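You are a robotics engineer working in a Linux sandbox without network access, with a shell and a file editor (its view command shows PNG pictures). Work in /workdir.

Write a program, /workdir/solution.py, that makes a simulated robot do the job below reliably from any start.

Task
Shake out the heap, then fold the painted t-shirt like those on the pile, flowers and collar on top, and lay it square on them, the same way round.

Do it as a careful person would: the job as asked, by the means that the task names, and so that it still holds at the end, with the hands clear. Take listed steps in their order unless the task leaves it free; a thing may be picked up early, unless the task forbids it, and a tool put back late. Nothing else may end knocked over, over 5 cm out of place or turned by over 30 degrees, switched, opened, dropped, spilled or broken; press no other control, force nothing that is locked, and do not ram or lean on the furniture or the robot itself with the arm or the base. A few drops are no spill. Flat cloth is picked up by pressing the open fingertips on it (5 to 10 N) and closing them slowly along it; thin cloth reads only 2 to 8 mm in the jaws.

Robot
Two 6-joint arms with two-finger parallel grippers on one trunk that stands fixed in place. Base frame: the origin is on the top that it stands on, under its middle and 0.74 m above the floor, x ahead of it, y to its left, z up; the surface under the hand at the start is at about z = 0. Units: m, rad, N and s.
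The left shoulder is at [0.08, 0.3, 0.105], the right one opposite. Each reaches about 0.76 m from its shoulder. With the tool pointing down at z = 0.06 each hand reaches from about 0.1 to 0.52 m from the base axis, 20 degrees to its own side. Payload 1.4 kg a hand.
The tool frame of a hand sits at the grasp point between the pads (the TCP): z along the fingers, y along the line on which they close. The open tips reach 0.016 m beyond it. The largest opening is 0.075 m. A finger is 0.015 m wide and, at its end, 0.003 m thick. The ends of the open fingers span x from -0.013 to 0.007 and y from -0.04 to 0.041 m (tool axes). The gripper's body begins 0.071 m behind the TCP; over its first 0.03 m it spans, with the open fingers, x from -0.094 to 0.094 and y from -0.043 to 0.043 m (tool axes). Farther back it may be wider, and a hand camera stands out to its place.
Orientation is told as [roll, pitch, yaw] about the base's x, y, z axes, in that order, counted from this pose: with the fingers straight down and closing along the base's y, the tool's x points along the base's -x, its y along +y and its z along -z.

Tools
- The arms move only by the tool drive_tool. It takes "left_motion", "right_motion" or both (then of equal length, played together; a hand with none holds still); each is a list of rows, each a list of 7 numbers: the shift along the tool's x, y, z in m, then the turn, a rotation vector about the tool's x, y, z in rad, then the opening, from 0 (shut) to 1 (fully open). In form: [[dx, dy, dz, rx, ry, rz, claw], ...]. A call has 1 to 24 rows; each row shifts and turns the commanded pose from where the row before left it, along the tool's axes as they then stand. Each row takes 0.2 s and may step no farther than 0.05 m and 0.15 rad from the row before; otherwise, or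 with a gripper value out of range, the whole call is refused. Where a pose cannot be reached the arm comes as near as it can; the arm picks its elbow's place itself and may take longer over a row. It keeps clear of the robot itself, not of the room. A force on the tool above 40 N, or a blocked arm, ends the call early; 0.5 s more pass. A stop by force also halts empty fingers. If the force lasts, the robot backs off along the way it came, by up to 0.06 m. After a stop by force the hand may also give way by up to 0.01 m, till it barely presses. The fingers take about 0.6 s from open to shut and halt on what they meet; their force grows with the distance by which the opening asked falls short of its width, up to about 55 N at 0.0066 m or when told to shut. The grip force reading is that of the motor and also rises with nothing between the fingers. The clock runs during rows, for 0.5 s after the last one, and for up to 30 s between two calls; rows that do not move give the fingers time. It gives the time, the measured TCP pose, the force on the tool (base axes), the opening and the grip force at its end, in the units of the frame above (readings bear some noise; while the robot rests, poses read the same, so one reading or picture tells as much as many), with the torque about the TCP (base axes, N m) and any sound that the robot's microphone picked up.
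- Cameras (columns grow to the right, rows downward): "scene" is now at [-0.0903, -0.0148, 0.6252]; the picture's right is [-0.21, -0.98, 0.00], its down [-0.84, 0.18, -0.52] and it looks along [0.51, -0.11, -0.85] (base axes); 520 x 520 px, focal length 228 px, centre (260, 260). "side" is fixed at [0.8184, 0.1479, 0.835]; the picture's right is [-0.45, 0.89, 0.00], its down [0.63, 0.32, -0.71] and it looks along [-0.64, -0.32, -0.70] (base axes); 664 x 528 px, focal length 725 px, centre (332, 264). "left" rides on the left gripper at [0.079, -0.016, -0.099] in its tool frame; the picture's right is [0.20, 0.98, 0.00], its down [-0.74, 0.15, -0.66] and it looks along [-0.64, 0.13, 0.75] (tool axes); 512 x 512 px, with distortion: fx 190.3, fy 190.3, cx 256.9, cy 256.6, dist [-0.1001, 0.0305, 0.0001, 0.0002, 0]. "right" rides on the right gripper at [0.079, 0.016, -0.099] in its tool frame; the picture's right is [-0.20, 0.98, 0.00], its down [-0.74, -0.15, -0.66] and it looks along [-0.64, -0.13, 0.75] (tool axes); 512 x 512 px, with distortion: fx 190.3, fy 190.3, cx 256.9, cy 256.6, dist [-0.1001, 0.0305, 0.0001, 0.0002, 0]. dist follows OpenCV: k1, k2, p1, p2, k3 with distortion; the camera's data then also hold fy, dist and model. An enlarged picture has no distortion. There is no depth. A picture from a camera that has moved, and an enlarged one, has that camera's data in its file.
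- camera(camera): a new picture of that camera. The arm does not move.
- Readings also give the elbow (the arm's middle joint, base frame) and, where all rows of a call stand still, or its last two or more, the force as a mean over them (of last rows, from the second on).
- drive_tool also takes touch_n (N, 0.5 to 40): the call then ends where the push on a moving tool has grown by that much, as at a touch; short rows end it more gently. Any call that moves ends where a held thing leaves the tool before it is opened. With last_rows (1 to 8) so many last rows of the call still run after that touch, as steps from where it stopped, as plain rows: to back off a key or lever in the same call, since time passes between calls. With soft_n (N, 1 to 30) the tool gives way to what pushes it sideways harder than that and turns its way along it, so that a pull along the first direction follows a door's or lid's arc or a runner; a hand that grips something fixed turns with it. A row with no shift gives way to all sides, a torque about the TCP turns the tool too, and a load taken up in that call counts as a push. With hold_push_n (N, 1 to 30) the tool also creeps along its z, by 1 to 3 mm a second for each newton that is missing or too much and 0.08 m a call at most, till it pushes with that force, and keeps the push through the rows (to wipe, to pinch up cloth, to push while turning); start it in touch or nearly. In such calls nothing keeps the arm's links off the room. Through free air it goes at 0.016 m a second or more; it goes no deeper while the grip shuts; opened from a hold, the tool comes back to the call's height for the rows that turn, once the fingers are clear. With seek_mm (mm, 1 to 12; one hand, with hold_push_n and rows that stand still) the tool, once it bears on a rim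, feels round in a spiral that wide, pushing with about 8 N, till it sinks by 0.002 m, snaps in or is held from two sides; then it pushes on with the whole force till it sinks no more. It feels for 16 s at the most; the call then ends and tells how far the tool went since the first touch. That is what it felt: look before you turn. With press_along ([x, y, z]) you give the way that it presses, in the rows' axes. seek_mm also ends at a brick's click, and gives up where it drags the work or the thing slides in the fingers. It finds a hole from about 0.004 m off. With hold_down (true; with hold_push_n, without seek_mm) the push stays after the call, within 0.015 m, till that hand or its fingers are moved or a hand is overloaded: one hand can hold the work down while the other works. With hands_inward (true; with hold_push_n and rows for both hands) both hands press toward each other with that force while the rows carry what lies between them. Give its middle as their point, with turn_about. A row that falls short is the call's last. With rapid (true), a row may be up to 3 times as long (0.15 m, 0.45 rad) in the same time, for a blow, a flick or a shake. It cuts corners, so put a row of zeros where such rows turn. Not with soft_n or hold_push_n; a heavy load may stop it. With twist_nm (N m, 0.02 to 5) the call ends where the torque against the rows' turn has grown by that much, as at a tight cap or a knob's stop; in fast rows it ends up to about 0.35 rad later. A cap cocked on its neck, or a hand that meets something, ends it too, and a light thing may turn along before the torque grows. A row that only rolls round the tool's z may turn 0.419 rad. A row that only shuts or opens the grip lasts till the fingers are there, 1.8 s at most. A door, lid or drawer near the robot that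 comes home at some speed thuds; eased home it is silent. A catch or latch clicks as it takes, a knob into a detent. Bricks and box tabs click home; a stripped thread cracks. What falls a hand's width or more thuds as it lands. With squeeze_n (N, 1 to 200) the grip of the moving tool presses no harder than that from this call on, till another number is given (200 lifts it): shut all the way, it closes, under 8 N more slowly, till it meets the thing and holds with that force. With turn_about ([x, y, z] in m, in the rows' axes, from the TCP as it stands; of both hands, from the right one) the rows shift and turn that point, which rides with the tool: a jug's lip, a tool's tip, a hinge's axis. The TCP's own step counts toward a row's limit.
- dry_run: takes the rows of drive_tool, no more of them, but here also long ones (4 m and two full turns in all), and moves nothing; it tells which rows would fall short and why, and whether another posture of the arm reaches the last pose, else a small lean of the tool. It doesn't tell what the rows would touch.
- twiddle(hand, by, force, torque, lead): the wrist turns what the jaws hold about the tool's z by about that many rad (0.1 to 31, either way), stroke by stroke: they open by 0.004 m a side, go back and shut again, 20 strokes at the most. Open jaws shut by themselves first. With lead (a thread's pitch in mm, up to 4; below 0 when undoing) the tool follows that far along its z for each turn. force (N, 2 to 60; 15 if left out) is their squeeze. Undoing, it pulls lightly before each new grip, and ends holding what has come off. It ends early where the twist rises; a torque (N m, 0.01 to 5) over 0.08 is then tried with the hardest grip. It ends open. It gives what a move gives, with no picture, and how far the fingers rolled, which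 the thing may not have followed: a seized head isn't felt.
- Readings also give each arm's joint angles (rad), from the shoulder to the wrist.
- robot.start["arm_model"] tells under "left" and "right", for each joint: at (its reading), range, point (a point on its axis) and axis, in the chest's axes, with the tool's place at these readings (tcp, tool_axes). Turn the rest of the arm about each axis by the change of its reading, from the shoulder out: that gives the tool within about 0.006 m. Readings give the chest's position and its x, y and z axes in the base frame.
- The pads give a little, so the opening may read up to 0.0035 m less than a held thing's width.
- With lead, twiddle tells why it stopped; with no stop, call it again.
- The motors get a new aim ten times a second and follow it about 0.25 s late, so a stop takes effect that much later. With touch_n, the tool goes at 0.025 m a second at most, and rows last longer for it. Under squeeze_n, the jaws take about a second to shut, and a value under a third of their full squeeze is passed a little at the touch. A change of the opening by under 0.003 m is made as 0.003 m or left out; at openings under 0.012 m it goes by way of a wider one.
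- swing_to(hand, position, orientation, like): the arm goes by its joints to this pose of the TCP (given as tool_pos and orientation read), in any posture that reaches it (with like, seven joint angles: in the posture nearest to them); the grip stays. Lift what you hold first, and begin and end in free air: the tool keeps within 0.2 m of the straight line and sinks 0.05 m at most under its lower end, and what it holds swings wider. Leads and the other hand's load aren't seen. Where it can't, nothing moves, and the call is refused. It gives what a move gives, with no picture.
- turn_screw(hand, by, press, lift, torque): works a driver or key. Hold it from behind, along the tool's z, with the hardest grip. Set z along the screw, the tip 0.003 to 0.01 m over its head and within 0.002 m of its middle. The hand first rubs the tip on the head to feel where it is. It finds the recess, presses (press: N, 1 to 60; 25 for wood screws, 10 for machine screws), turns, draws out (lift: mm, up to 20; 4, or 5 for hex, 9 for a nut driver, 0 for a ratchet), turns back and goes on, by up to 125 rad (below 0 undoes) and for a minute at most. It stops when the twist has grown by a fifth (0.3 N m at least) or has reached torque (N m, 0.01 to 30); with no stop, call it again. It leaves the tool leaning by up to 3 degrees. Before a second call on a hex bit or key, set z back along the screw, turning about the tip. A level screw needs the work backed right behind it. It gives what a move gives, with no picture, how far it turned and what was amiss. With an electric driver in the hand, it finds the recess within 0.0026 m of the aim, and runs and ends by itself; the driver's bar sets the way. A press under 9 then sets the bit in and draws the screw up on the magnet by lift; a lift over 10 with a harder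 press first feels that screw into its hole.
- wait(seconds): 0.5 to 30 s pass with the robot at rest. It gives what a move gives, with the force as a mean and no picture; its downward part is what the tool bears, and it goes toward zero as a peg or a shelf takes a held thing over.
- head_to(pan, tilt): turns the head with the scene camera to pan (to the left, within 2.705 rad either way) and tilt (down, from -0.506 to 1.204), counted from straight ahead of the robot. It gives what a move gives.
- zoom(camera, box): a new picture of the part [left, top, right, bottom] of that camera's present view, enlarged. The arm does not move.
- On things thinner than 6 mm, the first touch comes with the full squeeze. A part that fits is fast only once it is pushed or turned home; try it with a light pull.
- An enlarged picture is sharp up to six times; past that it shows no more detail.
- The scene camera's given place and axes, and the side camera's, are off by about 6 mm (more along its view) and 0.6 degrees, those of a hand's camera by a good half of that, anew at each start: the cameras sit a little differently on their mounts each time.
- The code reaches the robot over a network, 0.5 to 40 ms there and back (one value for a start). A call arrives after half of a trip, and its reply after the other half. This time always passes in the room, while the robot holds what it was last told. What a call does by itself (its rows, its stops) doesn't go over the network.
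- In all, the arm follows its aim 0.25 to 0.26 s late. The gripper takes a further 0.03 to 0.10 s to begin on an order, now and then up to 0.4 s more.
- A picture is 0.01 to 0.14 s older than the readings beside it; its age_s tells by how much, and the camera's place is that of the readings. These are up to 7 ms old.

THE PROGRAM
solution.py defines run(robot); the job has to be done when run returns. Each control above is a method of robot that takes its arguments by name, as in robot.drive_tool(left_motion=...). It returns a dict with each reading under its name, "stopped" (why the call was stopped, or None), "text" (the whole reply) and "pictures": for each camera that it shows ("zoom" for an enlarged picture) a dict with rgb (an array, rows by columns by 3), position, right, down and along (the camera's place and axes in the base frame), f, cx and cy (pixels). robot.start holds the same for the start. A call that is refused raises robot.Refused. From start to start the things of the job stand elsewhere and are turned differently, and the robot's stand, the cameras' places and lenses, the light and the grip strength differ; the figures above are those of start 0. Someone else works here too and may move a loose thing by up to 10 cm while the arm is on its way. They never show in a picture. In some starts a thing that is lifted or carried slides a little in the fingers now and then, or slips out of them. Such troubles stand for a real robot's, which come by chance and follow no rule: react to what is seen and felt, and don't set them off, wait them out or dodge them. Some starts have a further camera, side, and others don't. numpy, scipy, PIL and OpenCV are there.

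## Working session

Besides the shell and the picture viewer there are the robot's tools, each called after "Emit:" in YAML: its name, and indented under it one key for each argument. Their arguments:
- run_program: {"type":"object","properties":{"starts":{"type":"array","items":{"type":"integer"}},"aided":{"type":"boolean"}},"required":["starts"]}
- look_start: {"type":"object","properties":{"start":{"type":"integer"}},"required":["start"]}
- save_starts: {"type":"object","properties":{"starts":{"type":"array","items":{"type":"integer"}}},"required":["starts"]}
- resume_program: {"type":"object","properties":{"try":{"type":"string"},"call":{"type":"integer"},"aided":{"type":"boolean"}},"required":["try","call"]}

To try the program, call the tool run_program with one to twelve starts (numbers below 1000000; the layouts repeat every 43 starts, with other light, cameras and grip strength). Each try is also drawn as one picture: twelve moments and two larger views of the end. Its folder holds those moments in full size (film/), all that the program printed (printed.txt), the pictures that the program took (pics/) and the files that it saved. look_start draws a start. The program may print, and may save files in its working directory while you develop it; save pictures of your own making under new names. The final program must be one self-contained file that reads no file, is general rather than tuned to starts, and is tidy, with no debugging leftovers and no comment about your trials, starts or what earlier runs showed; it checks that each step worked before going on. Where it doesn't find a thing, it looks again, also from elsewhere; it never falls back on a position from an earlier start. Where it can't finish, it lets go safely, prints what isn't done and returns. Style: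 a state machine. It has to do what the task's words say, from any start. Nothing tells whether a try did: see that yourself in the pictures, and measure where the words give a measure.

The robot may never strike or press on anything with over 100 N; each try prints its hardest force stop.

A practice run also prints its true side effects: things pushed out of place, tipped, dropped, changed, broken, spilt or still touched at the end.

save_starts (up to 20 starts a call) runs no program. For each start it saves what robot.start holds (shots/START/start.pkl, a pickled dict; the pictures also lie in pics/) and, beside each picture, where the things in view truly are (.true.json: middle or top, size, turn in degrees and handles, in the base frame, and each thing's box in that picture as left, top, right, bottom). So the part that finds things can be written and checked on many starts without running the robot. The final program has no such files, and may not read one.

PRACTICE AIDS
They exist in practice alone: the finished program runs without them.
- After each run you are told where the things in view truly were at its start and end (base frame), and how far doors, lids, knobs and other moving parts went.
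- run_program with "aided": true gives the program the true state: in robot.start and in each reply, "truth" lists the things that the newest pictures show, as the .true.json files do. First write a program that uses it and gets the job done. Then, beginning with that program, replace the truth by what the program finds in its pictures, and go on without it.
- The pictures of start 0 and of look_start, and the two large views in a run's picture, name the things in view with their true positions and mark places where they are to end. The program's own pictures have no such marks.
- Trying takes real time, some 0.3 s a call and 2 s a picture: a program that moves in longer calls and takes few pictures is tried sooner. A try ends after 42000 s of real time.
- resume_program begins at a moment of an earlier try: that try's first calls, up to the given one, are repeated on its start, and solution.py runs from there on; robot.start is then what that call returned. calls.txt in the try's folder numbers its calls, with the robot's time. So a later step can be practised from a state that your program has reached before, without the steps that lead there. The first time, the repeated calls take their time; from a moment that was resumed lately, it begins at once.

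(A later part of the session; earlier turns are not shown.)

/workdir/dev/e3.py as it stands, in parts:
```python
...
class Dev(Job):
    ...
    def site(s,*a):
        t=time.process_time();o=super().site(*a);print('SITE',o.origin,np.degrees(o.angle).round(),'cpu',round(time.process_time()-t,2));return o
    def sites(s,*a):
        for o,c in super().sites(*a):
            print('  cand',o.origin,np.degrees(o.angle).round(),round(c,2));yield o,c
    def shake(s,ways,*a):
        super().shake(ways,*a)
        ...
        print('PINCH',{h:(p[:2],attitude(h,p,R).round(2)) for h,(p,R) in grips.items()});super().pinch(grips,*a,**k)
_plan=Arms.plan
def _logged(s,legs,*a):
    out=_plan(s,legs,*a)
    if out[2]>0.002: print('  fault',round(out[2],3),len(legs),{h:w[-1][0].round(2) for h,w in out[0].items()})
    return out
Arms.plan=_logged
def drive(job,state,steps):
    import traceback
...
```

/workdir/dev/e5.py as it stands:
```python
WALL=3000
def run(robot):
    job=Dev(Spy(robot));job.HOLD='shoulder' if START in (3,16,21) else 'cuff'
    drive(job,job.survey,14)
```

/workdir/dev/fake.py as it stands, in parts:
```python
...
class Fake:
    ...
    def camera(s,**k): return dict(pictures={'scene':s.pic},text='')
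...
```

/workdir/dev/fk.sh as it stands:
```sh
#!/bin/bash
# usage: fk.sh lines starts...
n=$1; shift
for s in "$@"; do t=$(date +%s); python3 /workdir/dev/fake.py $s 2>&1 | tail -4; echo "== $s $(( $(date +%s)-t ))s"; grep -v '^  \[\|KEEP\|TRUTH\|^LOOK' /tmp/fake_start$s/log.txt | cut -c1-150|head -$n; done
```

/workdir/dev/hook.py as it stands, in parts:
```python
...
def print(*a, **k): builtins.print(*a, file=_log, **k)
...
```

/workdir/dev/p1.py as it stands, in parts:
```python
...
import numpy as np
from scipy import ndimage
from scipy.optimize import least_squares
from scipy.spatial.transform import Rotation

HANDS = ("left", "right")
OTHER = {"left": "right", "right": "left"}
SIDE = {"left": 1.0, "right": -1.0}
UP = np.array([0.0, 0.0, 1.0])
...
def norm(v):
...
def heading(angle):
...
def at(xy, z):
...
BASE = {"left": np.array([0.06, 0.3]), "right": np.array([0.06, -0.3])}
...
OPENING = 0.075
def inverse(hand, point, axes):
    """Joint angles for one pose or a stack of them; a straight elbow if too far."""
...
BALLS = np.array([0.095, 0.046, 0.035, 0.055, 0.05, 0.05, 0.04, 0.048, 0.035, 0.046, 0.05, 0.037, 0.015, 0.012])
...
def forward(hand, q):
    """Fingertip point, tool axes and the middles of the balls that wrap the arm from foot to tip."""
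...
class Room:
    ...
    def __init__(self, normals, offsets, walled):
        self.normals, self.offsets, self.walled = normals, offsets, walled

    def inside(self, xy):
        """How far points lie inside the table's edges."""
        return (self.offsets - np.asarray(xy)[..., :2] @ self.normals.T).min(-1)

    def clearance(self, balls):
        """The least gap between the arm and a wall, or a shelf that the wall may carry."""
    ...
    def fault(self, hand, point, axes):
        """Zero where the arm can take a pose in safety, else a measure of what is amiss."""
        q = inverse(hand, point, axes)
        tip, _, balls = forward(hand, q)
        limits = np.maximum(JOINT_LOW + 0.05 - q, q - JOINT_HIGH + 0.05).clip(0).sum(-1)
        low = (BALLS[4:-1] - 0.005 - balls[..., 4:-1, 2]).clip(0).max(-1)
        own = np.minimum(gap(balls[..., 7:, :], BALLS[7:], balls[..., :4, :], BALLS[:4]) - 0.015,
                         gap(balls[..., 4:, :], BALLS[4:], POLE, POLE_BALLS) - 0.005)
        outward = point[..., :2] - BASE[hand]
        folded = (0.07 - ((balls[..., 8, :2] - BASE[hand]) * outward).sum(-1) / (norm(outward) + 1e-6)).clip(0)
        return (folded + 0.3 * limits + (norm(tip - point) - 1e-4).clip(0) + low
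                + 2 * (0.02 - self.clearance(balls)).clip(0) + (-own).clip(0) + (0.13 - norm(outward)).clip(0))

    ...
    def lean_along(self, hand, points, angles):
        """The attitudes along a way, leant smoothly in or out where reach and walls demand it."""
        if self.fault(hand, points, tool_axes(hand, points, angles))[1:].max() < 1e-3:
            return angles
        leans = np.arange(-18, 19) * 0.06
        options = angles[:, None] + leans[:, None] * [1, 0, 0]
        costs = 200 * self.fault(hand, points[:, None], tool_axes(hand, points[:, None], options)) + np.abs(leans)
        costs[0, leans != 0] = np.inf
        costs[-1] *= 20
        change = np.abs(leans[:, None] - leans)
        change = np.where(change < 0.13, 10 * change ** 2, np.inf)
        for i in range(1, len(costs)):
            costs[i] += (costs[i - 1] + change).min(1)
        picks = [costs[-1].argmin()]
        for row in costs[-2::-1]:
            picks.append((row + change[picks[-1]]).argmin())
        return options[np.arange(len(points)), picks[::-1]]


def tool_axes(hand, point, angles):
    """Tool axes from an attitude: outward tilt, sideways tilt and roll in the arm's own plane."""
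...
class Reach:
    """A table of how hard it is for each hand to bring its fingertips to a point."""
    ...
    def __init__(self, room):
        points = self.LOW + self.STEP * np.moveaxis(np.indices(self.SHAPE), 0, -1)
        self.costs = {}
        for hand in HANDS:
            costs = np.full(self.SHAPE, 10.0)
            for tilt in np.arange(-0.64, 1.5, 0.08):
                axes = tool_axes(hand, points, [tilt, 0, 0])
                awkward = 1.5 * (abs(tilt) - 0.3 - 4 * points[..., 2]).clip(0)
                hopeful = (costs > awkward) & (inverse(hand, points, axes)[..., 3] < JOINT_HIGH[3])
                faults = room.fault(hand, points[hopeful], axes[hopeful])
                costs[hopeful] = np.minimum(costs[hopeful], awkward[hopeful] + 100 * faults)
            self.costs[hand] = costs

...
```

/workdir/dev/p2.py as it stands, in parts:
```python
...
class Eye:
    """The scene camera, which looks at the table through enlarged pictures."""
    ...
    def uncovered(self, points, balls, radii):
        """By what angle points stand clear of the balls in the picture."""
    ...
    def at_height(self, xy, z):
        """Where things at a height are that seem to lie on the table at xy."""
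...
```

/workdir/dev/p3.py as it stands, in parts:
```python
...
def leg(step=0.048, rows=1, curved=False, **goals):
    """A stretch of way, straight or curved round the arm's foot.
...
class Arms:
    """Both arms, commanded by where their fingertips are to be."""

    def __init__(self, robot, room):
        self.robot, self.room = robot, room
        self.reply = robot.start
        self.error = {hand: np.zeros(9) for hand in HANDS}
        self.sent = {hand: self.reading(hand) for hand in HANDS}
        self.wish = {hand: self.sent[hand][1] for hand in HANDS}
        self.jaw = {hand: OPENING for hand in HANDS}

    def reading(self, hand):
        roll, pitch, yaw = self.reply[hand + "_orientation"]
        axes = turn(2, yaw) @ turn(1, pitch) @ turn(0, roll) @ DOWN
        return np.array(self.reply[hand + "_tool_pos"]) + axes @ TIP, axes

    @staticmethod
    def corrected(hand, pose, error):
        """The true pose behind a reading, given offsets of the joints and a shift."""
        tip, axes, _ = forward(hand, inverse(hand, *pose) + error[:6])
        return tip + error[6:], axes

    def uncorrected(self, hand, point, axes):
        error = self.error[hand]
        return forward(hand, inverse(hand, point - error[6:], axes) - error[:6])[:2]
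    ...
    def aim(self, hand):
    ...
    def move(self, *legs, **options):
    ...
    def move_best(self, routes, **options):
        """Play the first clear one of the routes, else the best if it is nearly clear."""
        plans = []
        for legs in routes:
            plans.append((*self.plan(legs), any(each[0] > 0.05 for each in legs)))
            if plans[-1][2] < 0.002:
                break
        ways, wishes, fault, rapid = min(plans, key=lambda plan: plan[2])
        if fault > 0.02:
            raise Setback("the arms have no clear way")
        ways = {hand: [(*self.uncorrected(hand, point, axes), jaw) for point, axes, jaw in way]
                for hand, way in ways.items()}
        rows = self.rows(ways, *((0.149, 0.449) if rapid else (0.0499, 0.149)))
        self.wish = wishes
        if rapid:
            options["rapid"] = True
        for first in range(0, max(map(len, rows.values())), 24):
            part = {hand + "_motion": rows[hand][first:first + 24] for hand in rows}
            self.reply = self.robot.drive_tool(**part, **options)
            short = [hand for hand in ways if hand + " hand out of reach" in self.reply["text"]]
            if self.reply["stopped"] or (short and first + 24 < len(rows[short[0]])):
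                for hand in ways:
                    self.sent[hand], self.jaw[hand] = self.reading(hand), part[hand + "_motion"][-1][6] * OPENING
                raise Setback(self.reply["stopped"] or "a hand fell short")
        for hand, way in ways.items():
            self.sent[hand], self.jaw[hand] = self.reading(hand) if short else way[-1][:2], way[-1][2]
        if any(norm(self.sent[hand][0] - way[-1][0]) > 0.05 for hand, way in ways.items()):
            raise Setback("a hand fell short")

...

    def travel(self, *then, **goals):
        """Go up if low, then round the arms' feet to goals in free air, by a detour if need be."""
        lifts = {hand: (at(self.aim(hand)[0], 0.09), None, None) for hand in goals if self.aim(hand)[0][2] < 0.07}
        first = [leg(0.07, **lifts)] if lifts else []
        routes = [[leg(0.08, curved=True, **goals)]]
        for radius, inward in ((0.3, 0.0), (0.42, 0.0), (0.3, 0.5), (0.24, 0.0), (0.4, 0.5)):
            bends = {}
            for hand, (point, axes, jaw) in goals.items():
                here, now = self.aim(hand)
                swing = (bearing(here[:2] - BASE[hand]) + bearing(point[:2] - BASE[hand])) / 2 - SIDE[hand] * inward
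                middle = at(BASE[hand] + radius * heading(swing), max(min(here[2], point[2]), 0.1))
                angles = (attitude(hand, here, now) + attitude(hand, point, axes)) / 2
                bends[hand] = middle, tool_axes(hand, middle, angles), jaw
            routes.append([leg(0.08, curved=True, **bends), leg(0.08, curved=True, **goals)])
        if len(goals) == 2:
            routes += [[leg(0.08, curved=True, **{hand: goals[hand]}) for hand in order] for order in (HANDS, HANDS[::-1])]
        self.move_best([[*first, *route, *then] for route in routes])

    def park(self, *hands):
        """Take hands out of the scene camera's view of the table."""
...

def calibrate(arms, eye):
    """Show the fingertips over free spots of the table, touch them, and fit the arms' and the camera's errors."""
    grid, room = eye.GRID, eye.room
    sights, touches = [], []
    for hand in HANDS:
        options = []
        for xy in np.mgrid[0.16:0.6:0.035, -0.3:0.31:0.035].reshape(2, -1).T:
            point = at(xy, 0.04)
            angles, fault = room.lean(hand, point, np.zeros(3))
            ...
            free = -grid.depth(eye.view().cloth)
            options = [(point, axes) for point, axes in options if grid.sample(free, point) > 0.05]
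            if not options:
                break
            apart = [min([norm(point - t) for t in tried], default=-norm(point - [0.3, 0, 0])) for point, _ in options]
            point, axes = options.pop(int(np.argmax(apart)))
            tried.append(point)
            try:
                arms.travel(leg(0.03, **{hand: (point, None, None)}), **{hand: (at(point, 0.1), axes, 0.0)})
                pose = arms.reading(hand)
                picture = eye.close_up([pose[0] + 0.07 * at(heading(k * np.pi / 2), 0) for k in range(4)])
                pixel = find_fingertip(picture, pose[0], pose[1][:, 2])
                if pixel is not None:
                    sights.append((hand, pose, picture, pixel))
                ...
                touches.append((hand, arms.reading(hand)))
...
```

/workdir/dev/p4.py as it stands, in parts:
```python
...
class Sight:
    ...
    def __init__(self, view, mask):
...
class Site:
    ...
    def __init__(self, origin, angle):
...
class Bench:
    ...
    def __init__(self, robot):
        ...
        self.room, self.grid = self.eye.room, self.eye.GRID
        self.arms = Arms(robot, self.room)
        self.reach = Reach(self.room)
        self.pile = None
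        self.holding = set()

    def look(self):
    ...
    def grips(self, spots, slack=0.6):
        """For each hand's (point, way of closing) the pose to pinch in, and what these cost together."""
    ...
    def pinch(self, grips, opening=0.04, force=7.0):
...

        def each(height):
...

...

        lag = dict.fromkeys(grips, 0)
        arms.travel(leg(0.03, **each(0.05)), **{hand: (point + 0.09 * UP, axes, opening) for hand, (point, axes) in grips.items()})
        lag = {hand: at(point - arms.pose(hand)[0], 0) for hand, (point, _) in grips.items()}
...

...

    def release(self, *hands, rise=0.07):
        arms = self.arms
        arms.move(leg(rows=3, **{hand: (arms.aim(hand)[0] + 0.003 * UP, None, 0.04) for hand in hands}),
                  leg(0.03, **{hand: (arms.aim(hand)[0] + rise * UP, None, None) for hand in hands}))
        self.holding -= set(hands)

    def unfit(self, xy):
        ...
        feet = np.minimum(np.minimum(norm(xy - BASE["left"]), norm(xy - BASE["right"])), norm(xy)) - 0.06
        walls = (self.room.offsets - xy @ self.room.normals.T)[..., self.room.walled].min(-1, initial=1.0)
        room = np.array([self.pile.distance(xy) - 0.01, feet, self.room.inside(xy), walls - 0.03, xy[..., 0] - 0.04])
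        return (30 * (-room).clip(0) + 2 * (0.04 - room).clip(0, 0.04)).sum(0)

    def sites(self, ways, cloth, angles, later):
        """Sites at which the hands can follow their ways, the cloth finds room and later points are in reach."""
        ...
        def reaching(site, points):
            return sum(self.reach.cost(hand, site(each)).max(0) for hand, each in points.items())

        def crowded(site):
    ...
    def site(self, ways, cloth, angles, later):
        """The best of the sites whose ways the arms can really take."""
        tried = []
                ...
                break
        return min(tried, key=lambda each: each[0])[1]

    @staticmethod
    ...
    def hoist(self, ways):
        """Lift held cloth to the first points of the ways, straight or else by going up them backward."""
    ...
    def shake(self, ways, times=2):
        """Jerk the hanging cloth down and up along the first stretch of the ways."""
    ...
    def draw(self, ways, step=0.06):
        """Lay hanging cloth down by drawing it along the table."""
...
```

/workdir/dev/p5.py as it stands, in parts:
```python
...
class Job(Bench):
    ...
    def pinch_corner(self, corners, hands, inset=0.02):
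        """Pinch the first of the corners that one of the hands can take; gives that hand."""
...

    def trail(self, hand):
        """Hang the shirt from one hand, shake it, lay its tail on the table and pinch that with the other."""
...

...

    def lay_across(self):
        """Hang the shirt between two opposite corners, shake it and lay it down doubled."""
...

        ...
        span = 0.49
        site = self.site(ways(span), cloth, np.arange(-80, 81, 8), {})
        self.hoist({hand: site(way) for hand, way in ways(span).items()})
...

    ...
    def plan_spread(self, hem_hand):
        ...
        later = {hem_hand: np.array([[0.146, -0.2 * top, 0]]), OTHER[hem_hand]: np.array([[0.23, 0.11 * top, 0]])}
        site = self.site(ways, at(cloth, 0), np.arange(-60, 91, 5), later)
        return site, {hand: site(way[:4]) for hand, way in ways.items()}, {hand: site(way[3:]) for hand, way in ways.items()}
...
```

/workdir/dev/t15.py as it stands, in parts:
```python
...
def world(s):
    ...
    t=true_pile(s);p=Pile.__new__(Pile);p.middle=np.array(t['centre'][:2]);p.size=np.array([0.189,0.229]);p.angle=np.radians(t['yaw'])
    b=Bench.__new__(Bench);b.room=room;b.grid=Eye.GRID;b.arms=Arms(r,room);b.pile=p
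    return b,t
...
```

```bash
cd /workdir/dev && python3 - <<'EOF'
s=open('p1.py').read()
s=s.replace("np.arange(-0.64, 1.5, 0.08)","np.arange(-0.64, 1.9, 0.08)")
s=s.replace('''        self.normals, self.offsets, self.walled = normals, offsets, walled
''','''        self.normals, self.offsets, self.walled = normals, offsets, walled
        self.hemmed_in = {hand: self.from_walls(BASE[hand]) < 0.25 for hand in HANDS}

    def from_walls(self, xy):
        return (self.offsets - xy @ self.normals.T)[..., self.walled].min(-1, initial=1.0)
''')
s=s.replace('''        low = (BALLS[4:-1]''','''        limits += self.hemmed_in[hand] * (-q[..., 1]).clip(0)
        low = (BALLS[4:-1]''')
s=s.replace("leans = np.arange(-18, 19) * 0.06","leans = np.arange(-20, 21) * 0.04")
open('p1.py','w').write(s)
s=open('p4.py').read()
s=s.replace('''        walls = (self.room.offsets - xy @ self.room.normals.T)[..., self.room.walled].min(-1, initial=1.0)
''','''        walls = self.room.from_walls(xy)
''')
s=s.replace('''        return min(tried, key=lambda each: each[0])[1]
''','''        return min(tried, key=lambda each: each[0])[::-1]
''').replace("really take.","really take, and its cost.")
open('p4.py','w').write(s)
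s=open('p5.py').read()
a=s.index('    def trail(self, hand):');b=s.index('    def lay_across')
s=s[:a]+'''    def plan_trail(self, hand, taker):
        """A way for one hand to lay the hanging shirt's tail where the taker can pinch it; its site and cost."""
        way = np.linspace([0.0, 0.0, 0.55], [-0.35, 0.0, 0.25], 4)
        tail = np.array([[0.0, 0.0, 0.0], [-0.1, 0.07, 0.0], [-0.1, -0.07, 0.0], [-0.2, 0.06, 0.0], [-0.2, -0.06, 0.0], [-0.28, 0.0, 0.0]])
        if hand == taker:
            way, tail = np.vstack([way, [-0.3, 0.0, 0.1]]), np.vstack([tail, [-0.36, 0.05, 0.0], [-0.36, -0.05, 0.0]])
        site, cost = self.site({hand: way}, tail, np.arange(-50, 51, 10) - 90 * SIDE[hand], {taker: tail[:3]})
        return {hand: site(way)}, site, cost

    def trail(self, hand, taker):
        """Hang the shirt from one hand, shake it, lay its tail on the table and pinch that."""
        ways, site, _ = self.plan_trail(hand, taker)
        self.hoist(ways)
        self.shake(ways)
        self.draw(ways, 0.07)
        if hand == taker:
            self.release(hand, rise=0.03)
            self.arms.park()
        corners = [corner for corner in self.look().corners if norm(corner[0] - site.origin) < 0.3]
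        self.pinch_corner(sorted(corners, key=lambda corner: 0.1 * corner[2] - corner[0] @ heading(site.angle))[:2], [taker])

    def shake_out(self):
        sight = self.sight
        self.face_down = False

        def rank(corner):
            return corner[2] - norm(corner[0] - sight.middle) + sum(norm(corner[0] - old) < 0.03 for old in self.tried[-4:])

        hand = min(HANDS, key=lambda hand: self.plan_trail(hand, hand)[2] + self.room.hemmed_in[hand])
        corners = [(self.eye.at_height(point, 0.015), inward, share) for point, inward, share in sorted(sight.corners, key=rank)]
        self.pinch_corner(corners + [(sight.middle, heading(0.0), 1.0)], [hand], 0.025)
        self.trail(hand, hand)
        self.trail(hand, OTHER[hand])
        return self.lay_across

'''+s[b:]
s=s.replace("site = self.site(ways(span)","site, _ = self.site(ways(span)").replace("site = self.site(ways, at(cloth","site, _ = self.site(ways, at(cloth")
open('p5.py','w').write(s)
s=open('e3.py').read()
s=s.replace("print('SITE',o.origin,np.degrees(o.angle).round(),","print('SITE',list(a[0]),o[0].origin,np.degrees(o[0].angle).round(),round(o[1],2),")
s=s.replace("""    def sites(s,*a):
        for o,c in super().sites(*a):
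            print('  cand',o.origin,np.degrees(o.angle).round(),round(c,2));yield o,c
""","")
s=s.replace("""_plan=Arms.plan
def _logged(s,legs,*a):
    out=_plan(s,legs,*a)
    if out[2]>0.002: print('  fault',round(out[2],3),len(legs),{h:w[-1][0].round(2) for h,w in out[0].items()})
    return out
Arms.plan=_logged
""","""_plan,_best=Arms.plan,Arms.move_best
_faults=[]
def _logged(s,legs,*a):
    out=_plan(s,legs,*a);_faults.append((round(float(out[2]),3),{h:w[-1][0].round(2) for h,w in out[0].items()}))
    return out
def _moved(s,routes,**k):
    _faults.clear()
    try: _best(s,routes,**k)
    finally:
        if _faults[0][0]>0.004: print('  faults',[f for f,_ in _faults],_faults[0][1])
Arms.plan,Arms.move_best=_logged,_moved
""")
open('e3.py','w').write(s)
EOF
./mk.sh e3.py e5.py; ./fk.sh 22 2 10 24 20 11
```

```text
built
== 2 9s
STATE survey call 2 t 0.0 wall 2
  faults [0.043, 0.043, 0.043, 0.043, 0.044, 0.043] {'right': array([ 0.2 , -0.23,  0.04])}
  faults [0.053, 0.053, 0.053, 0.053, 0.055, 0.053] {'right': array([ 0.34, -0.3 ,  0.04])}
  faults [0.012, 0.012, 0.012, 0.012, 0.024, 0.012] {'right': array([ 0.26, -0.19,  0.04])}
STATE judge call 72 t 71.1 wall 5
STATE shake_out call 73 t 71.1 wall 5
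SITE ['left'] [ 0.3   -0.015] -90.0 0.01 cpu 0.07
SITE ['right'] [0.12 0.21] 140.0 3.53 cpu 0.13
PINCH {'left': (array([0.1  , 0.086]), array([0.15, 0.15, 0.78]))}
SITE ['left'] [ 0.3   -0.015] -90.0 0.01 cpu 0.05
PINCH {'left': (array([0.172, 0.044]), array([ 0.  , -0.  ,  0.33]))}
SITE ['left'] [0.3 0. ] -90.0 0.0 cpu 0.04
PINCH {'right': (array([0.172, 0.044]), array([ 0.  , -0.  , -0.22]))}
STATE lay_across call 95 t 112.3 wall 5
SITE ['left', 'right'] [ 0.315 -0.21 ] 64.0 0.25 cpu 0.07
  faults [0.011] {'left': array([ 0.09, -0.1 ,  0.12]), 'right': array([ 0.54, -0.32,  0.12])}
STATE judge call 100 t 121.3 wall 6
STATE shake_out call 102 t 124.0 wall 6
SITE ['left'] [ 0.3   -0.015] -90.0 0.01 cpu 0.07
SITE ['right'] [0.12 0.21] 140.0 3.53 cpu 0.13
PINCH {'left': (array([0.26, 0.18]), array([ 0.  , -0.  , -0.87]))}
SITE ['left'] [ 0.3   -0.015] -90.0 0.01 cpu 0.05
== 10 8s
STATE survey call 2 t 0.0 wall 2
  faults [0.032, 0.032, 0.032, 0.032, 0.036, 0.032] {'right': array([ 0.2 , -0.23,  0.04])}
  faults [0.012, 0.012, 0.012, 0.012, 0.019, 0.012] {'right': array([ 0.37, -0.26,  0.04])}
STATE judge call 75 t 78.9 wall 5
STATE shake_out call 76 t 78.9 wall 5
SITE ['left'] [ 0.3   -0.015] -80.0 0.01 cpu 0.07
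SITE ['right'] [0.135 0.18 ] 140.0 2.31 cpu 0.15
PINCH {'left': (array([0.188, 0.242]), array([ 0.  , -0.  ,  0.85]))}
SITE ['left'] [ 0.3   -0.015] -80.0 0.01 cpu 0.05
PINCH {'left': (array([0.174, 0.034]), array([ 0.  , -0.  ,  0.45]))}
SITE ['left'] [0.3 0. ] -80.0 0.01 cpu 0.04
PINCH {'right': (array([0.174, 0.034]), array([ 0.  , -0.  , -0.11]))}
STATE lay_across call 98 t 119.5 wall 6
SITE ['left', 'right'] [ 0.315 -0.21 ] 64.0 0.45 cpu 0.09
  faults [0.013, 0.001] {'left': array([0.24, 0.19, 0.35]), 'right': array([ 0.68, -0.02,  0.35])}
  faults [0.057] {'left': array([ 0.09, -0.1 ,  0.12]), 'right': array([ 0.54, -0.32,  0.12])}
SETBACK the arms have no clear way
STATE recover call 102 t 126.8 wall 6
STATE judge call 103 t 128.3 wall 6
STATE shake_out call 105 t 131.0 wall 6
SITE ['left'] [ 0.3   -0.015] -80.0 0.01 cpu 0.07
SITE ['right'] [0.135 0.18 ] 140.0 2.31 cpu 0.15
== 24 3s
STATE survey call 2 t 0.0 wall 3
  faults [0.047, 0.051, 0.043, 0.047, 0.052, 0.04, 0.051, 0.031] {'left': array([0.14, 0.5 , 0.09]), 'right': array([ 0.62, -0.33,  0.09])}
SETBACK the arms have no clear way
STATE recover call 2 t 0.0 wall 3
STATE judge call 2 t 0.0 wall 3
  faults [0.047, 0.051, 0.043, 0.047, 0.052, 0.04, 0.051, 0.031] {'left': array([0.14, 0.5 , 0.09]), 'right': array([ 0.62, -0.33,  0.09])}
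SETBACK the arms have no clear way
STATE recover call 2 t 0.0 wall 3
STATE judge call 2 t 0.0 wall 3
  faults [0.047, 0.051, 0.043, 0.047, 0.052, 0.04, 0.051, 0.031] {'left': array([0.14, 0.5 , 0.09]), 'right': array([ 0.62, -0.33,  0.09])}
SETBACK the arms have no clear way
STATE recover call 2 t 0.0 wall 3
STATE judge call 2 t 0.0 wall 3
  faults [0.047, 0.051, 0.043, 0.047, 0.052, 0.04, 0.051, 0.031] {'left': array([0.14, 0.5 , 0.09]), 'right': array([ 0.62, -0.33,  0.09])}
SETBACK the arms have no clear way
STATE recover call 2 t 0.0 wall 3
STATE judge call 2 t 0.0 wall 3
  faults [0.047, 0.051, 0.043, 0.047, 0.052, 0.04, 0.051, 0.031] {'left': array([0.14, 0.5 , 0.09]), 'right': array([ 0.62, -0.33,  0.09])}
SETBACK the arms have no clear way
STATE recover call 2 t 0.0 wall 3
STATE judge call 2 t 0.0 wall 3
  faults [0.047, 0.051, 0.043, 0.047, 0.052, 0.04, 0.051, 0.031] {'left': array([0.14, 0.5 , 0.09]), 'right': array([ 0.62, -0.33,  0.09])}
== 20 8s
STATE survey call 2 t 0.0 wall 2
STATE judge call 78 t 78.5 wall 5
STATE shake_out call 79 t 78.5 wall 5
SITE ['left'] [ 0.225 -0.12 ] -90.0 0.08 cpu 0.07
SITE ['right'] [0.27 0.  ] 90.0 0.01 cpu 0.07
PINCH {'right': (array([0.158, 0.069]), array([ 0.  , -0.  , -0.71]))}
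SITE ['right'] [0.27 0.  ] 90.0 0.01 cpu 0.06
PINCH {'right': (array([0.162, 0.076]), array([ 0.  , -0.  , -0.71]))}
SITE ['right'] [0.27 0.  ] 90.0 0.01 cpu 0.04
PINCH {'left': (array([0.162, 0.076]), array([ 0.  , -0.  , -0.19]))}
STATE lay_across call 101 t 119.7 wall 5
SITE ['left', 'right'] [0.15  0.075] -16.0 0.33 cpu 0.07
STATE judge call 106 t 128.3 wall 5
STATE shake_out call 108 t 130.6 wall 5
SITE ['left'] [ 0.225 -0.12 ] -90.0 0.08 cpu 0.07
SITE ['right'] [0.27 0.  ] 90.0 0.01 cpu 0.07
PINCH {'right': (array([ 0.278, -0.093]), array([ 0.  , -0.  , -1.06]))}
SITE ['right'] [0.27 0.  ] 90.0 0.01 cpu 0.06
PINCH {'right': (array([0.162, 0.076]), array([ 0.  , -0.  , -0.71]))}
SITE ['right'] [0.27 0.  ] 90.0 0.01 cpu 0.04
PINCH {'left': (array([0.162, 0.076]), array([ 0.  , -0.  , -0.19]))}
STATE lay_across call 130 t 171.8 wall 6
== 11 4s
STATE survey call 2 t 0.0 wall 3
  faults [0.137, 0.137, 0.137, 0.137, 0.137, 0.137, 0.137, 0.137] {'left': array([0.14, 0.5 , 0.09]), 'right': array([ 0.6 , -0.28,  0.09])}
SETBACK the arms have no clear way
STATE recover call 2 t 0.0 wall 3
STATE judge call 2 t 0.0 wall 3
  faults [0.137, 0.137, 0.137, 0.137, 0.137, 0.137, 0.137, 0.137] {'left': array([0.14, 0.5 , 0.09]), 'right': array([ 0.6 , -0.28,  0.09])}
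SETBACK the arms have no clear way
STATE recover call 2 t 0.0 wall 3
STATE judge call 2 t 0.0 wall 3
  faults [0.137, 0.137, 0.137, 0.137, 0.137, 0.137, 0.137, 0.137] {'left': array([0.14, 0.5 , 0.09]), 'right': array([ 0.6 , -0.28,  0.09])}
SETBACK the arms have no clear way
STATE recover call 2 t 0.0 wall 3
STATE judge call 2 t 0.0 wall 3
  faults [0.137, 0.137, 0.137, 0.137, 0.137, 0.137, 0.137, 0.137] {'left': array([0.14, 0.5 , 0.09]), 'right': array([ 0.6 , -0.28,  0.09])}
SETBACK the arms have no clear way
STATE recover call 2 t 0.0 wall 3
STATE judge call 2 t 0.0 wall 3
  faults [0.137, 0.137, 0.137, 0.137, 0.137, 0.137, 0.137, 0.137] {'left': array([0.14, 0.5 , 0.09]), 'right': array([ 0.6 , -0.28,  0.09])}
SETBACK the arms have no clear way
STATE recover call 2 t 0.0 wall 3
STATE judge call 2 t 0.0 wall 3
  faults [0.137, 0.137, 0.137, 0.137, 0.137, 0.137, 0.137, 0.137] {'left': array([0.14, 0.5 , 0.09]), 'right': array([ 0.6 , -0.28,  0.09])}
```

```bash
cd /workdir/dev && python3 - <<'EOF'
s=open('p1.py').read()
s=s.replace("from scipy import ndimage\n","from scipy import ndimage, sparse\n")
s=s.replace("from scipy.spatial.transform","from scipy.sparse.csgraph import dijkstra\nfrom scipy.spatial.transform")
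s=s.replace('''        points = self.LOW + self.STEP * np.moveaxis(np.indices(self.SHAPE), 0, -1)
''','''        self.points = points = self.LOW + self.STEP * np.moveaxis(np.indices(self.SHAPE), 0, -1)
''')
s+='''
    def route(self, hand, start, goal):
        """A few points by which the hand gets round what is in its way, well above the table where it can."""
        points, numbers = self.points.reshape(-1, 3), np.arange(np.prod(self.SHAPE)).reshape(self.SHAPE)
        tolls = 1 + 10 * self.costs[hand].ravel() + 10 * (points[:, 2] < 0.03) + 0.5 * (points[:, 2] < 0.09)
        padded = np.pad(numbers, 1, mode="edge")
        here = np.tile(numbers.ravel(), 27)
        there = np.concatenate([padded[i:, j:, k:][tuple(map(slice, self.SHAPE))].ravel() for i, j, k in np.ndindex(3, 3, 3)])
        graph = sparse.csr_matrix((norm(points[here] - points[there]) * (tolls[here] + tolls[there]), (here, there)))
        first, last = (np.argmin(norm(points - end) + 0.003 * tolls) for end in (start, goal))
        ahead = dijkstra(graph, indices=last, return_predecessors=True)[1]
        path = [first]
        while path[-1] != last:
            path.append(ahead[path[-1]])
        return ndimage.uniform_filter1d(points[path], 3, axis=0, mode="nearest")[1:-1:3]
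'''
open('p1.py','w').write(s)

s=open('p3.py').read()
s=s.replace('''    def __init__(self, robot, room):
        self.robot, self.room = robot, room
''','''    def __init__(self, robot, eye):
        self.robot, self.room, self.reach = robot, eye.room, Reach(eye.room)
''')
s=s.replace('''        self.jaw = {hand: OPENING for hand in HANDS}
''','''        self.jaw = {hand: OPENING for hand in HANDS}
        self.rests = {hand: self.find_rest(hand, eye) for hand in HANDS}

    def find_rest(self, hand, eye):
        """A pose in which the arm hides the least of the table from the scene camera."""
        swing, radius, z = np.mgrid[-1.3:0.35:0.1, 0.22:0.58:0.04, 0.1:0.17:0.06].reshape(3, -1)
        points = at(BASE[hand] + radius[:, None] * heading(-SIDE[hand] * swing), z)
        axes = tool_axes(hand, points, np.outer(2 * z + 3 * (radius - 0.38).clip(0), [1, 0, 0]))
        balls = forward(hand, inverse(hand, points, axes))[2]
        table = at(np.mgrid[0.1:0.72:0.04, -0.4:0.45:0.04].reshape(2, -1).T, 0)
        table = table[self.room.inside(table) > 0]
        costs = (np.array([(eye.uncovered(table, each, BALLS) < 0.02).mean() for each in balls]) + 10 * self.room.fault(hand, points, axes)
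                 + 2 * (0.035 - self.room.clearance(balls)).clip(0) + 0.03 * norm(points - self.sent[hand][0]))
        return points[costs.argmin()], axes[costs.argmin()]
''')
a=s.index('    def travel(self');b=s.index('def calibrate')
s=s[:a]+'''    def travel(self, **goals):
        """Go through free air to goals, coming from above where there is room for that."""
        def arch(hands, height):
            heres = {hand: self.aim(hand)[0] for hand in hands}
            lifts = {hand: (at(here, height), None, None) for hand, here in heres.items() if here[2] < height - 0.02}
            overs = {hand: (at(goals[hand][0], max(height, goals[hand][0][2])), *goals[hand][1:]) for hand in hands}
            downs = {hand: goals[hand] for hand in hands if goals[hand][0][2] < height}
            return [each for each in (leg(0.07, **lifts), leg(0.08, curved=True, **overs), leg(0.03, **downs)) if each[-1]]

        def detour(hand):
            points = self.reach.route(hand, self.aim(hand)[0], goals[hand][0])
            return [*[leg(0.06, **{hand: (point, tool_axes(hand, point, np.zeros(3)), goals[hand][2])}) for point in points],
                    leg(0.03, **{hand: goals[hand]})]

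        def routes():
            yield arch(goals, 0.09)
            yield arch(goals, 0.06)
            if len(goals) == 2:
                yield from (arch([first], 0.09) + arch([OTHER[first]], 0.09) for first in HANDS)
            detours = [detour(hand) for hand in goals]
            yield from (sum(detours[::order], []) for order in (1, -1))

        self.move_best(routes())

    def park(self, *hands):
        """Take hands out of the scene camera's view of the table."""
        goals = {hand: (*self.rests[hand], None) for hand in hands or HANDS if norm(self.aim(hand)[0] - self.rests[hand][0]) > 0.04}
        if goals:
            self.travel(**goals)


'''+s[b:]
s=s.replace("arms.travel(leg(0.03, **{hand: (point, None, None)}), **{hand: (at(point, 0.1), axes, 0.0)})","arms.travel(**{hand: (point, axes, 0.0)})")
s=s.replace("if plans[-1][2] < 0.002:","if plans[-1][2] < 0.004:")
open('p3.py','w').write(s)

s=open('p4.py').read()
s=s.replace('''        self.arms = Arms(robot, self.room)
        self.reach = Reach(self.room)
''','''        self.arms = Arms(robot, self.eye)
        self.reach = self.arms.reach
''')
s=s.replace("arms.travel(leg(0.03, **each(0.05)), **{hand: (point + 0.09 * UP, axes, opening) for hand, (point, axes) in grips.items()})","arms.travel(**{hand: (point + 0.045 * UP, axes, opening) for hand, (point, axes) in grips.items()})")
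s=s.replace('''        arms.move(leg(rows=3, **{hand: (arms.aim(hand)[0] + 0.003 * UP, None, 0.04) for hand in hands}),
                  leg(0.03, **{hand: (arms.aim(hand)[0] + rise * UP, None, None) for hand in hands}))
''','''        opening = leg(rows=3, **{hand: (arms.aim(hand)[0] + 0.003 * UP, None, 0.04) for hand in hands})
        arms.move_best([opening, leg(0.03, **{hand: (arms.aim(hand)[0] + share * rise * UP, None, None) for hand in hands})]
                       for share in (1, 0.5, 0))
''').replace("rise=0.07","rise=0.06")
s=s.replace('''            return sum(self.reach.cost(hand, site(each)).max(0) for hand, each in points.items())
''','''            return sum(np.min([self.reach.cost(hand, site(each)) for hand in HANDS if key != OTHER[hand]], 0).max(0)
                       for key, each in points.items())
''')
open('p4.py','w').write(s)
s=open('p5.py').read()
s=s.replace("np.arange(-80, 81, 8), {})",'''np.arange(-80, 81, 8), {"any": [(x, side * y, 0) for x, y in ((-0.01, 0.24), (0.26, 0.12)) for side in (1, -1)]})''')
open('p5.py','w').write(s)
s=open('t15.py').read()
s=s.replace("b.arms=Arms(r,room)","e=Eye.__new__(Eye);e.room=room;e.whole=st['pictures']['scene'];e.error=np.zeros(6);b.eye=e;b.arms=Arms(r,e);b.reach=b.arms.reach;b.holding=set()").replace("Bench.__new__(Bench)","Job.__new__(Job)")
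open('t15.py','w').write(s)
EOF
./mk.sh e3.py e5.py; ./fk.sh 16 2 10 24 9 11 13 | cut -c1-110
```

```text
built
== 2 8s
STATE survey call 2 t 0.0 wall 3
  faults [0.03, 0.0] {'right': array([ 0.2 , -0.23,  0.04])}
  faults [0.027, 0.0] {'right': array([ 0.37, -0.16,  0.04])}
  faults [0.044, 0.011, 0.0] {'right': array([ 0.34, -0.3 ,  0.04])}
  faults [0.044, 0.011, 0.0] {'right': array([ 0.48, -0.19,  0.04])}
STATE judge call 78 t 77.9 wall 5
STATE shake_out call 79 t 77.9 wall 5
SITE ['left'] [ 0.3   -0.015] -90.0 0.01 cpu 0.05
SITE ['right'] [0.12 0.21] 140.0 3.53 cpu 0.12
PINCH {'left': (array([0.1  , 0.086]), array([0.15, 0.15, 0.78]))}
SITE ['left'] [ 0.3   -0.015] -90.0 0.01 cpu 0.05
PINCH {'left': (array([0.172, 0.044]), array([ 0.  , -0.  ,  0.33]))}
SITE ['left'] [0.3 0. ] -90.0 0.0 cpu 0.04
PINCH {'right': (array([0.172, 0.044]), array([ 0.  , -0.  , -0.22]))}
STATE lay_across call 101 t 116.3 wall 6
SITE ['left', 'right'] [0.15  0.195] 8.0 0.38 cpu 0.08
== 10 9s
STATE survey call 2 t 0.0 wall 2
  faults [0.016, 0.0] {'right': array([ 0.2 , -0.23,  0.04])}
  faults [0.016, 0.0] {'right': array([ 0.51, -0.09,  0.04])}
STATE judge call 78 t 80.7 wall 5
STATE shake_out call 79 t 80.7 wall 5
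SITE ['left'] [ 0.3   -0.015] -80.0 0.01 cpu 0.05
SITE ['right'] [0.135 0.18 ] 140.0 2.31 cpu 0.13
PINCH {'left': (array([0.188, 0.242]), array([ 0.  , -0.  ,  0.85]))}
SITE ['left'] [ 0.3   -0.015] -80.0 0.01 cpu 0.05
PINCH {'left': (array([0.174, 0.034]), array([ 0.  , -0.  ,  0.45]))}
SITE ['left'] [0.3 0. ] -80.0 0.01 cpu 0.04
PINCH {'right': (array([0.174, 0.034]), array([ 0.  , -0.  , -0.11]))}
STATE lay_across call 101 t 118.3 wall 6
SITE ['left', 'right'] [ 0.315 -0.21 ] 64.0 0.62 cpu 0.09
  faults [0.013, 0.001] {'left': array([0.24, 0.19, 0.35]), 'right': array([ 0.68, -0.02,  0.35])}
STATE judge call 106 t 127.1 wall 6
== 24 9s
STATE survey call 2 t 0.0 wall 3
  faults [0.029, 0.0] {'right': array([ 0.2 , -0.23,  0.04])}
  faults [0.027, 0.0] {'right': array([ 0.48, -0.12,  0.04])}
  faults [0.044, 0.011, 0.0] {'right': array([ 0.34, -0.3 ,  0.04])}
  faults [0.044, 0.011, 0.0] {'right': array([ 0.34, -0.12,  0.04])}
STATE judge call 78 t 79.1 wall 5
STATE shake_out call 79 t 79.1 wall 5
SITE ['left'] [0.3 0. ] -90.0 0.0 cpu 0.05
SITE ['right'] [0.195 0.195] 130.0 3.67 cpu 0.13
PINCH {'left': (array([0.253, 0.019]), array([ 0.  , -0.  ,  0.11]))}
SITE ['left'] [0.3 0. ] -90.0 0.0 cpu 0.05
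PINCH {'left': (array([0.265, 0.014]), array([ 0.  , -0.  ,  0.13]))}
SITE ['left'] [0.3 0. ] -90.0 0.0 cpu 0.04
PINCH {'right': (array([0.265, 0.014]), array([ 0.  , -0.  , -0.72]))}
STATE lay_across call 101 t 116.3 wall 6
SITE ['left', 'right'] [0.15  0.195] 8.0 0.47 cpu 0.08
== 9 8s
STATE survey call 2 t 0.0 wall 2
  faults [0.021, 0.0] {'right': array([ 0.2 , -0.23,  0.04])}
  faults [0.021, 0.0] {'right': array([ 0.37, -0.16,  0.04])}
  faults [0.038, 0.007, 0.0] {'right': array([ 0.34, -0.3 ,  0.04])}
  faults [0.038, 0.007, 0.0] {'right': array([ 0.48, -0.19,  0.04])}
STATE judge call 78 t 76.7 wall 5
STATE shake_out call 79 t 76.7 wall 5
SITE ['left'] [0.285 0.   ] -90.0 0.01 cpu 0.05
SITE ['right'] [0.165 0.165] 140.0 4.39 cpu 0.16
PINCH {'left': (array([0.092, 0.068]), array([ 0.  , -0.  , -1.11]))}
SITE ['left'] [0.285 0.   ] -90.0 0.01 cpu 0.05
PINCH {'left': (array([0.091, 0.066]), array([ 0.  , -0.  , -1.11]))}
SITE ['left'] [0.285 0.   ] -90.0 0.01 cpu 0.04
PINCH {'right': (array([0.091, 0.066]), array([-0.12, -0.17,  0.93]))}
  faults [0.006] {'right': array([ 0.09,  0.07, -0.02])}
STATE lay_across call 101 t 115.1 wall 5
== 11 5s
STATE survey call 2 t 0.0 wall 2
SETBACK the pile is not to be seen
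STATE recover call 78 t 77.5 wall 4
STATE judge call 78 t 77.5 wall 4
Traceback (most recent call last):
  File "/workdir/solution.py", line 1347, in drive
    try: state=state()
               ~~~~~^^
  File "/workdir/solution.py", line 1110, in judge
    self.sight = sight = self.look()
                         ~~~~~~~~~^^
  File "/workdir/solution.py", line 1306, in look
    g=super().look();t=s.robot.shirt()
  File "/workdir/solution.py", line 929, in look
    self.pile.follow(view)
    ^^^^^^^^^^^^^^^^
== 13 5s
STATE survey call 2 t 0.0 wall 2
SETBACK the pile is not to be seen
STATE recover call 78 t 76.5 wall 5
STATE judge call 78 t 76.5 wall 5
Traceback (most recent call last):
  File "/workdir/solution.py", line 1347, in drive
    try: state=state()
               ~~~~~^^
  File "/workdir/solution.py", line 1110, in judge
    self.sight = sight = self.look()
                         ~~~~~~~~~^^
  File "/workdir/solution.py", line 1306, in look
    g=super().look();t=s.robot.shirt()
  File "/workdir/solution.py", line 929, in look
    self.pile.follow(view)
    ^^^^^^^^^^^^^^^^
```

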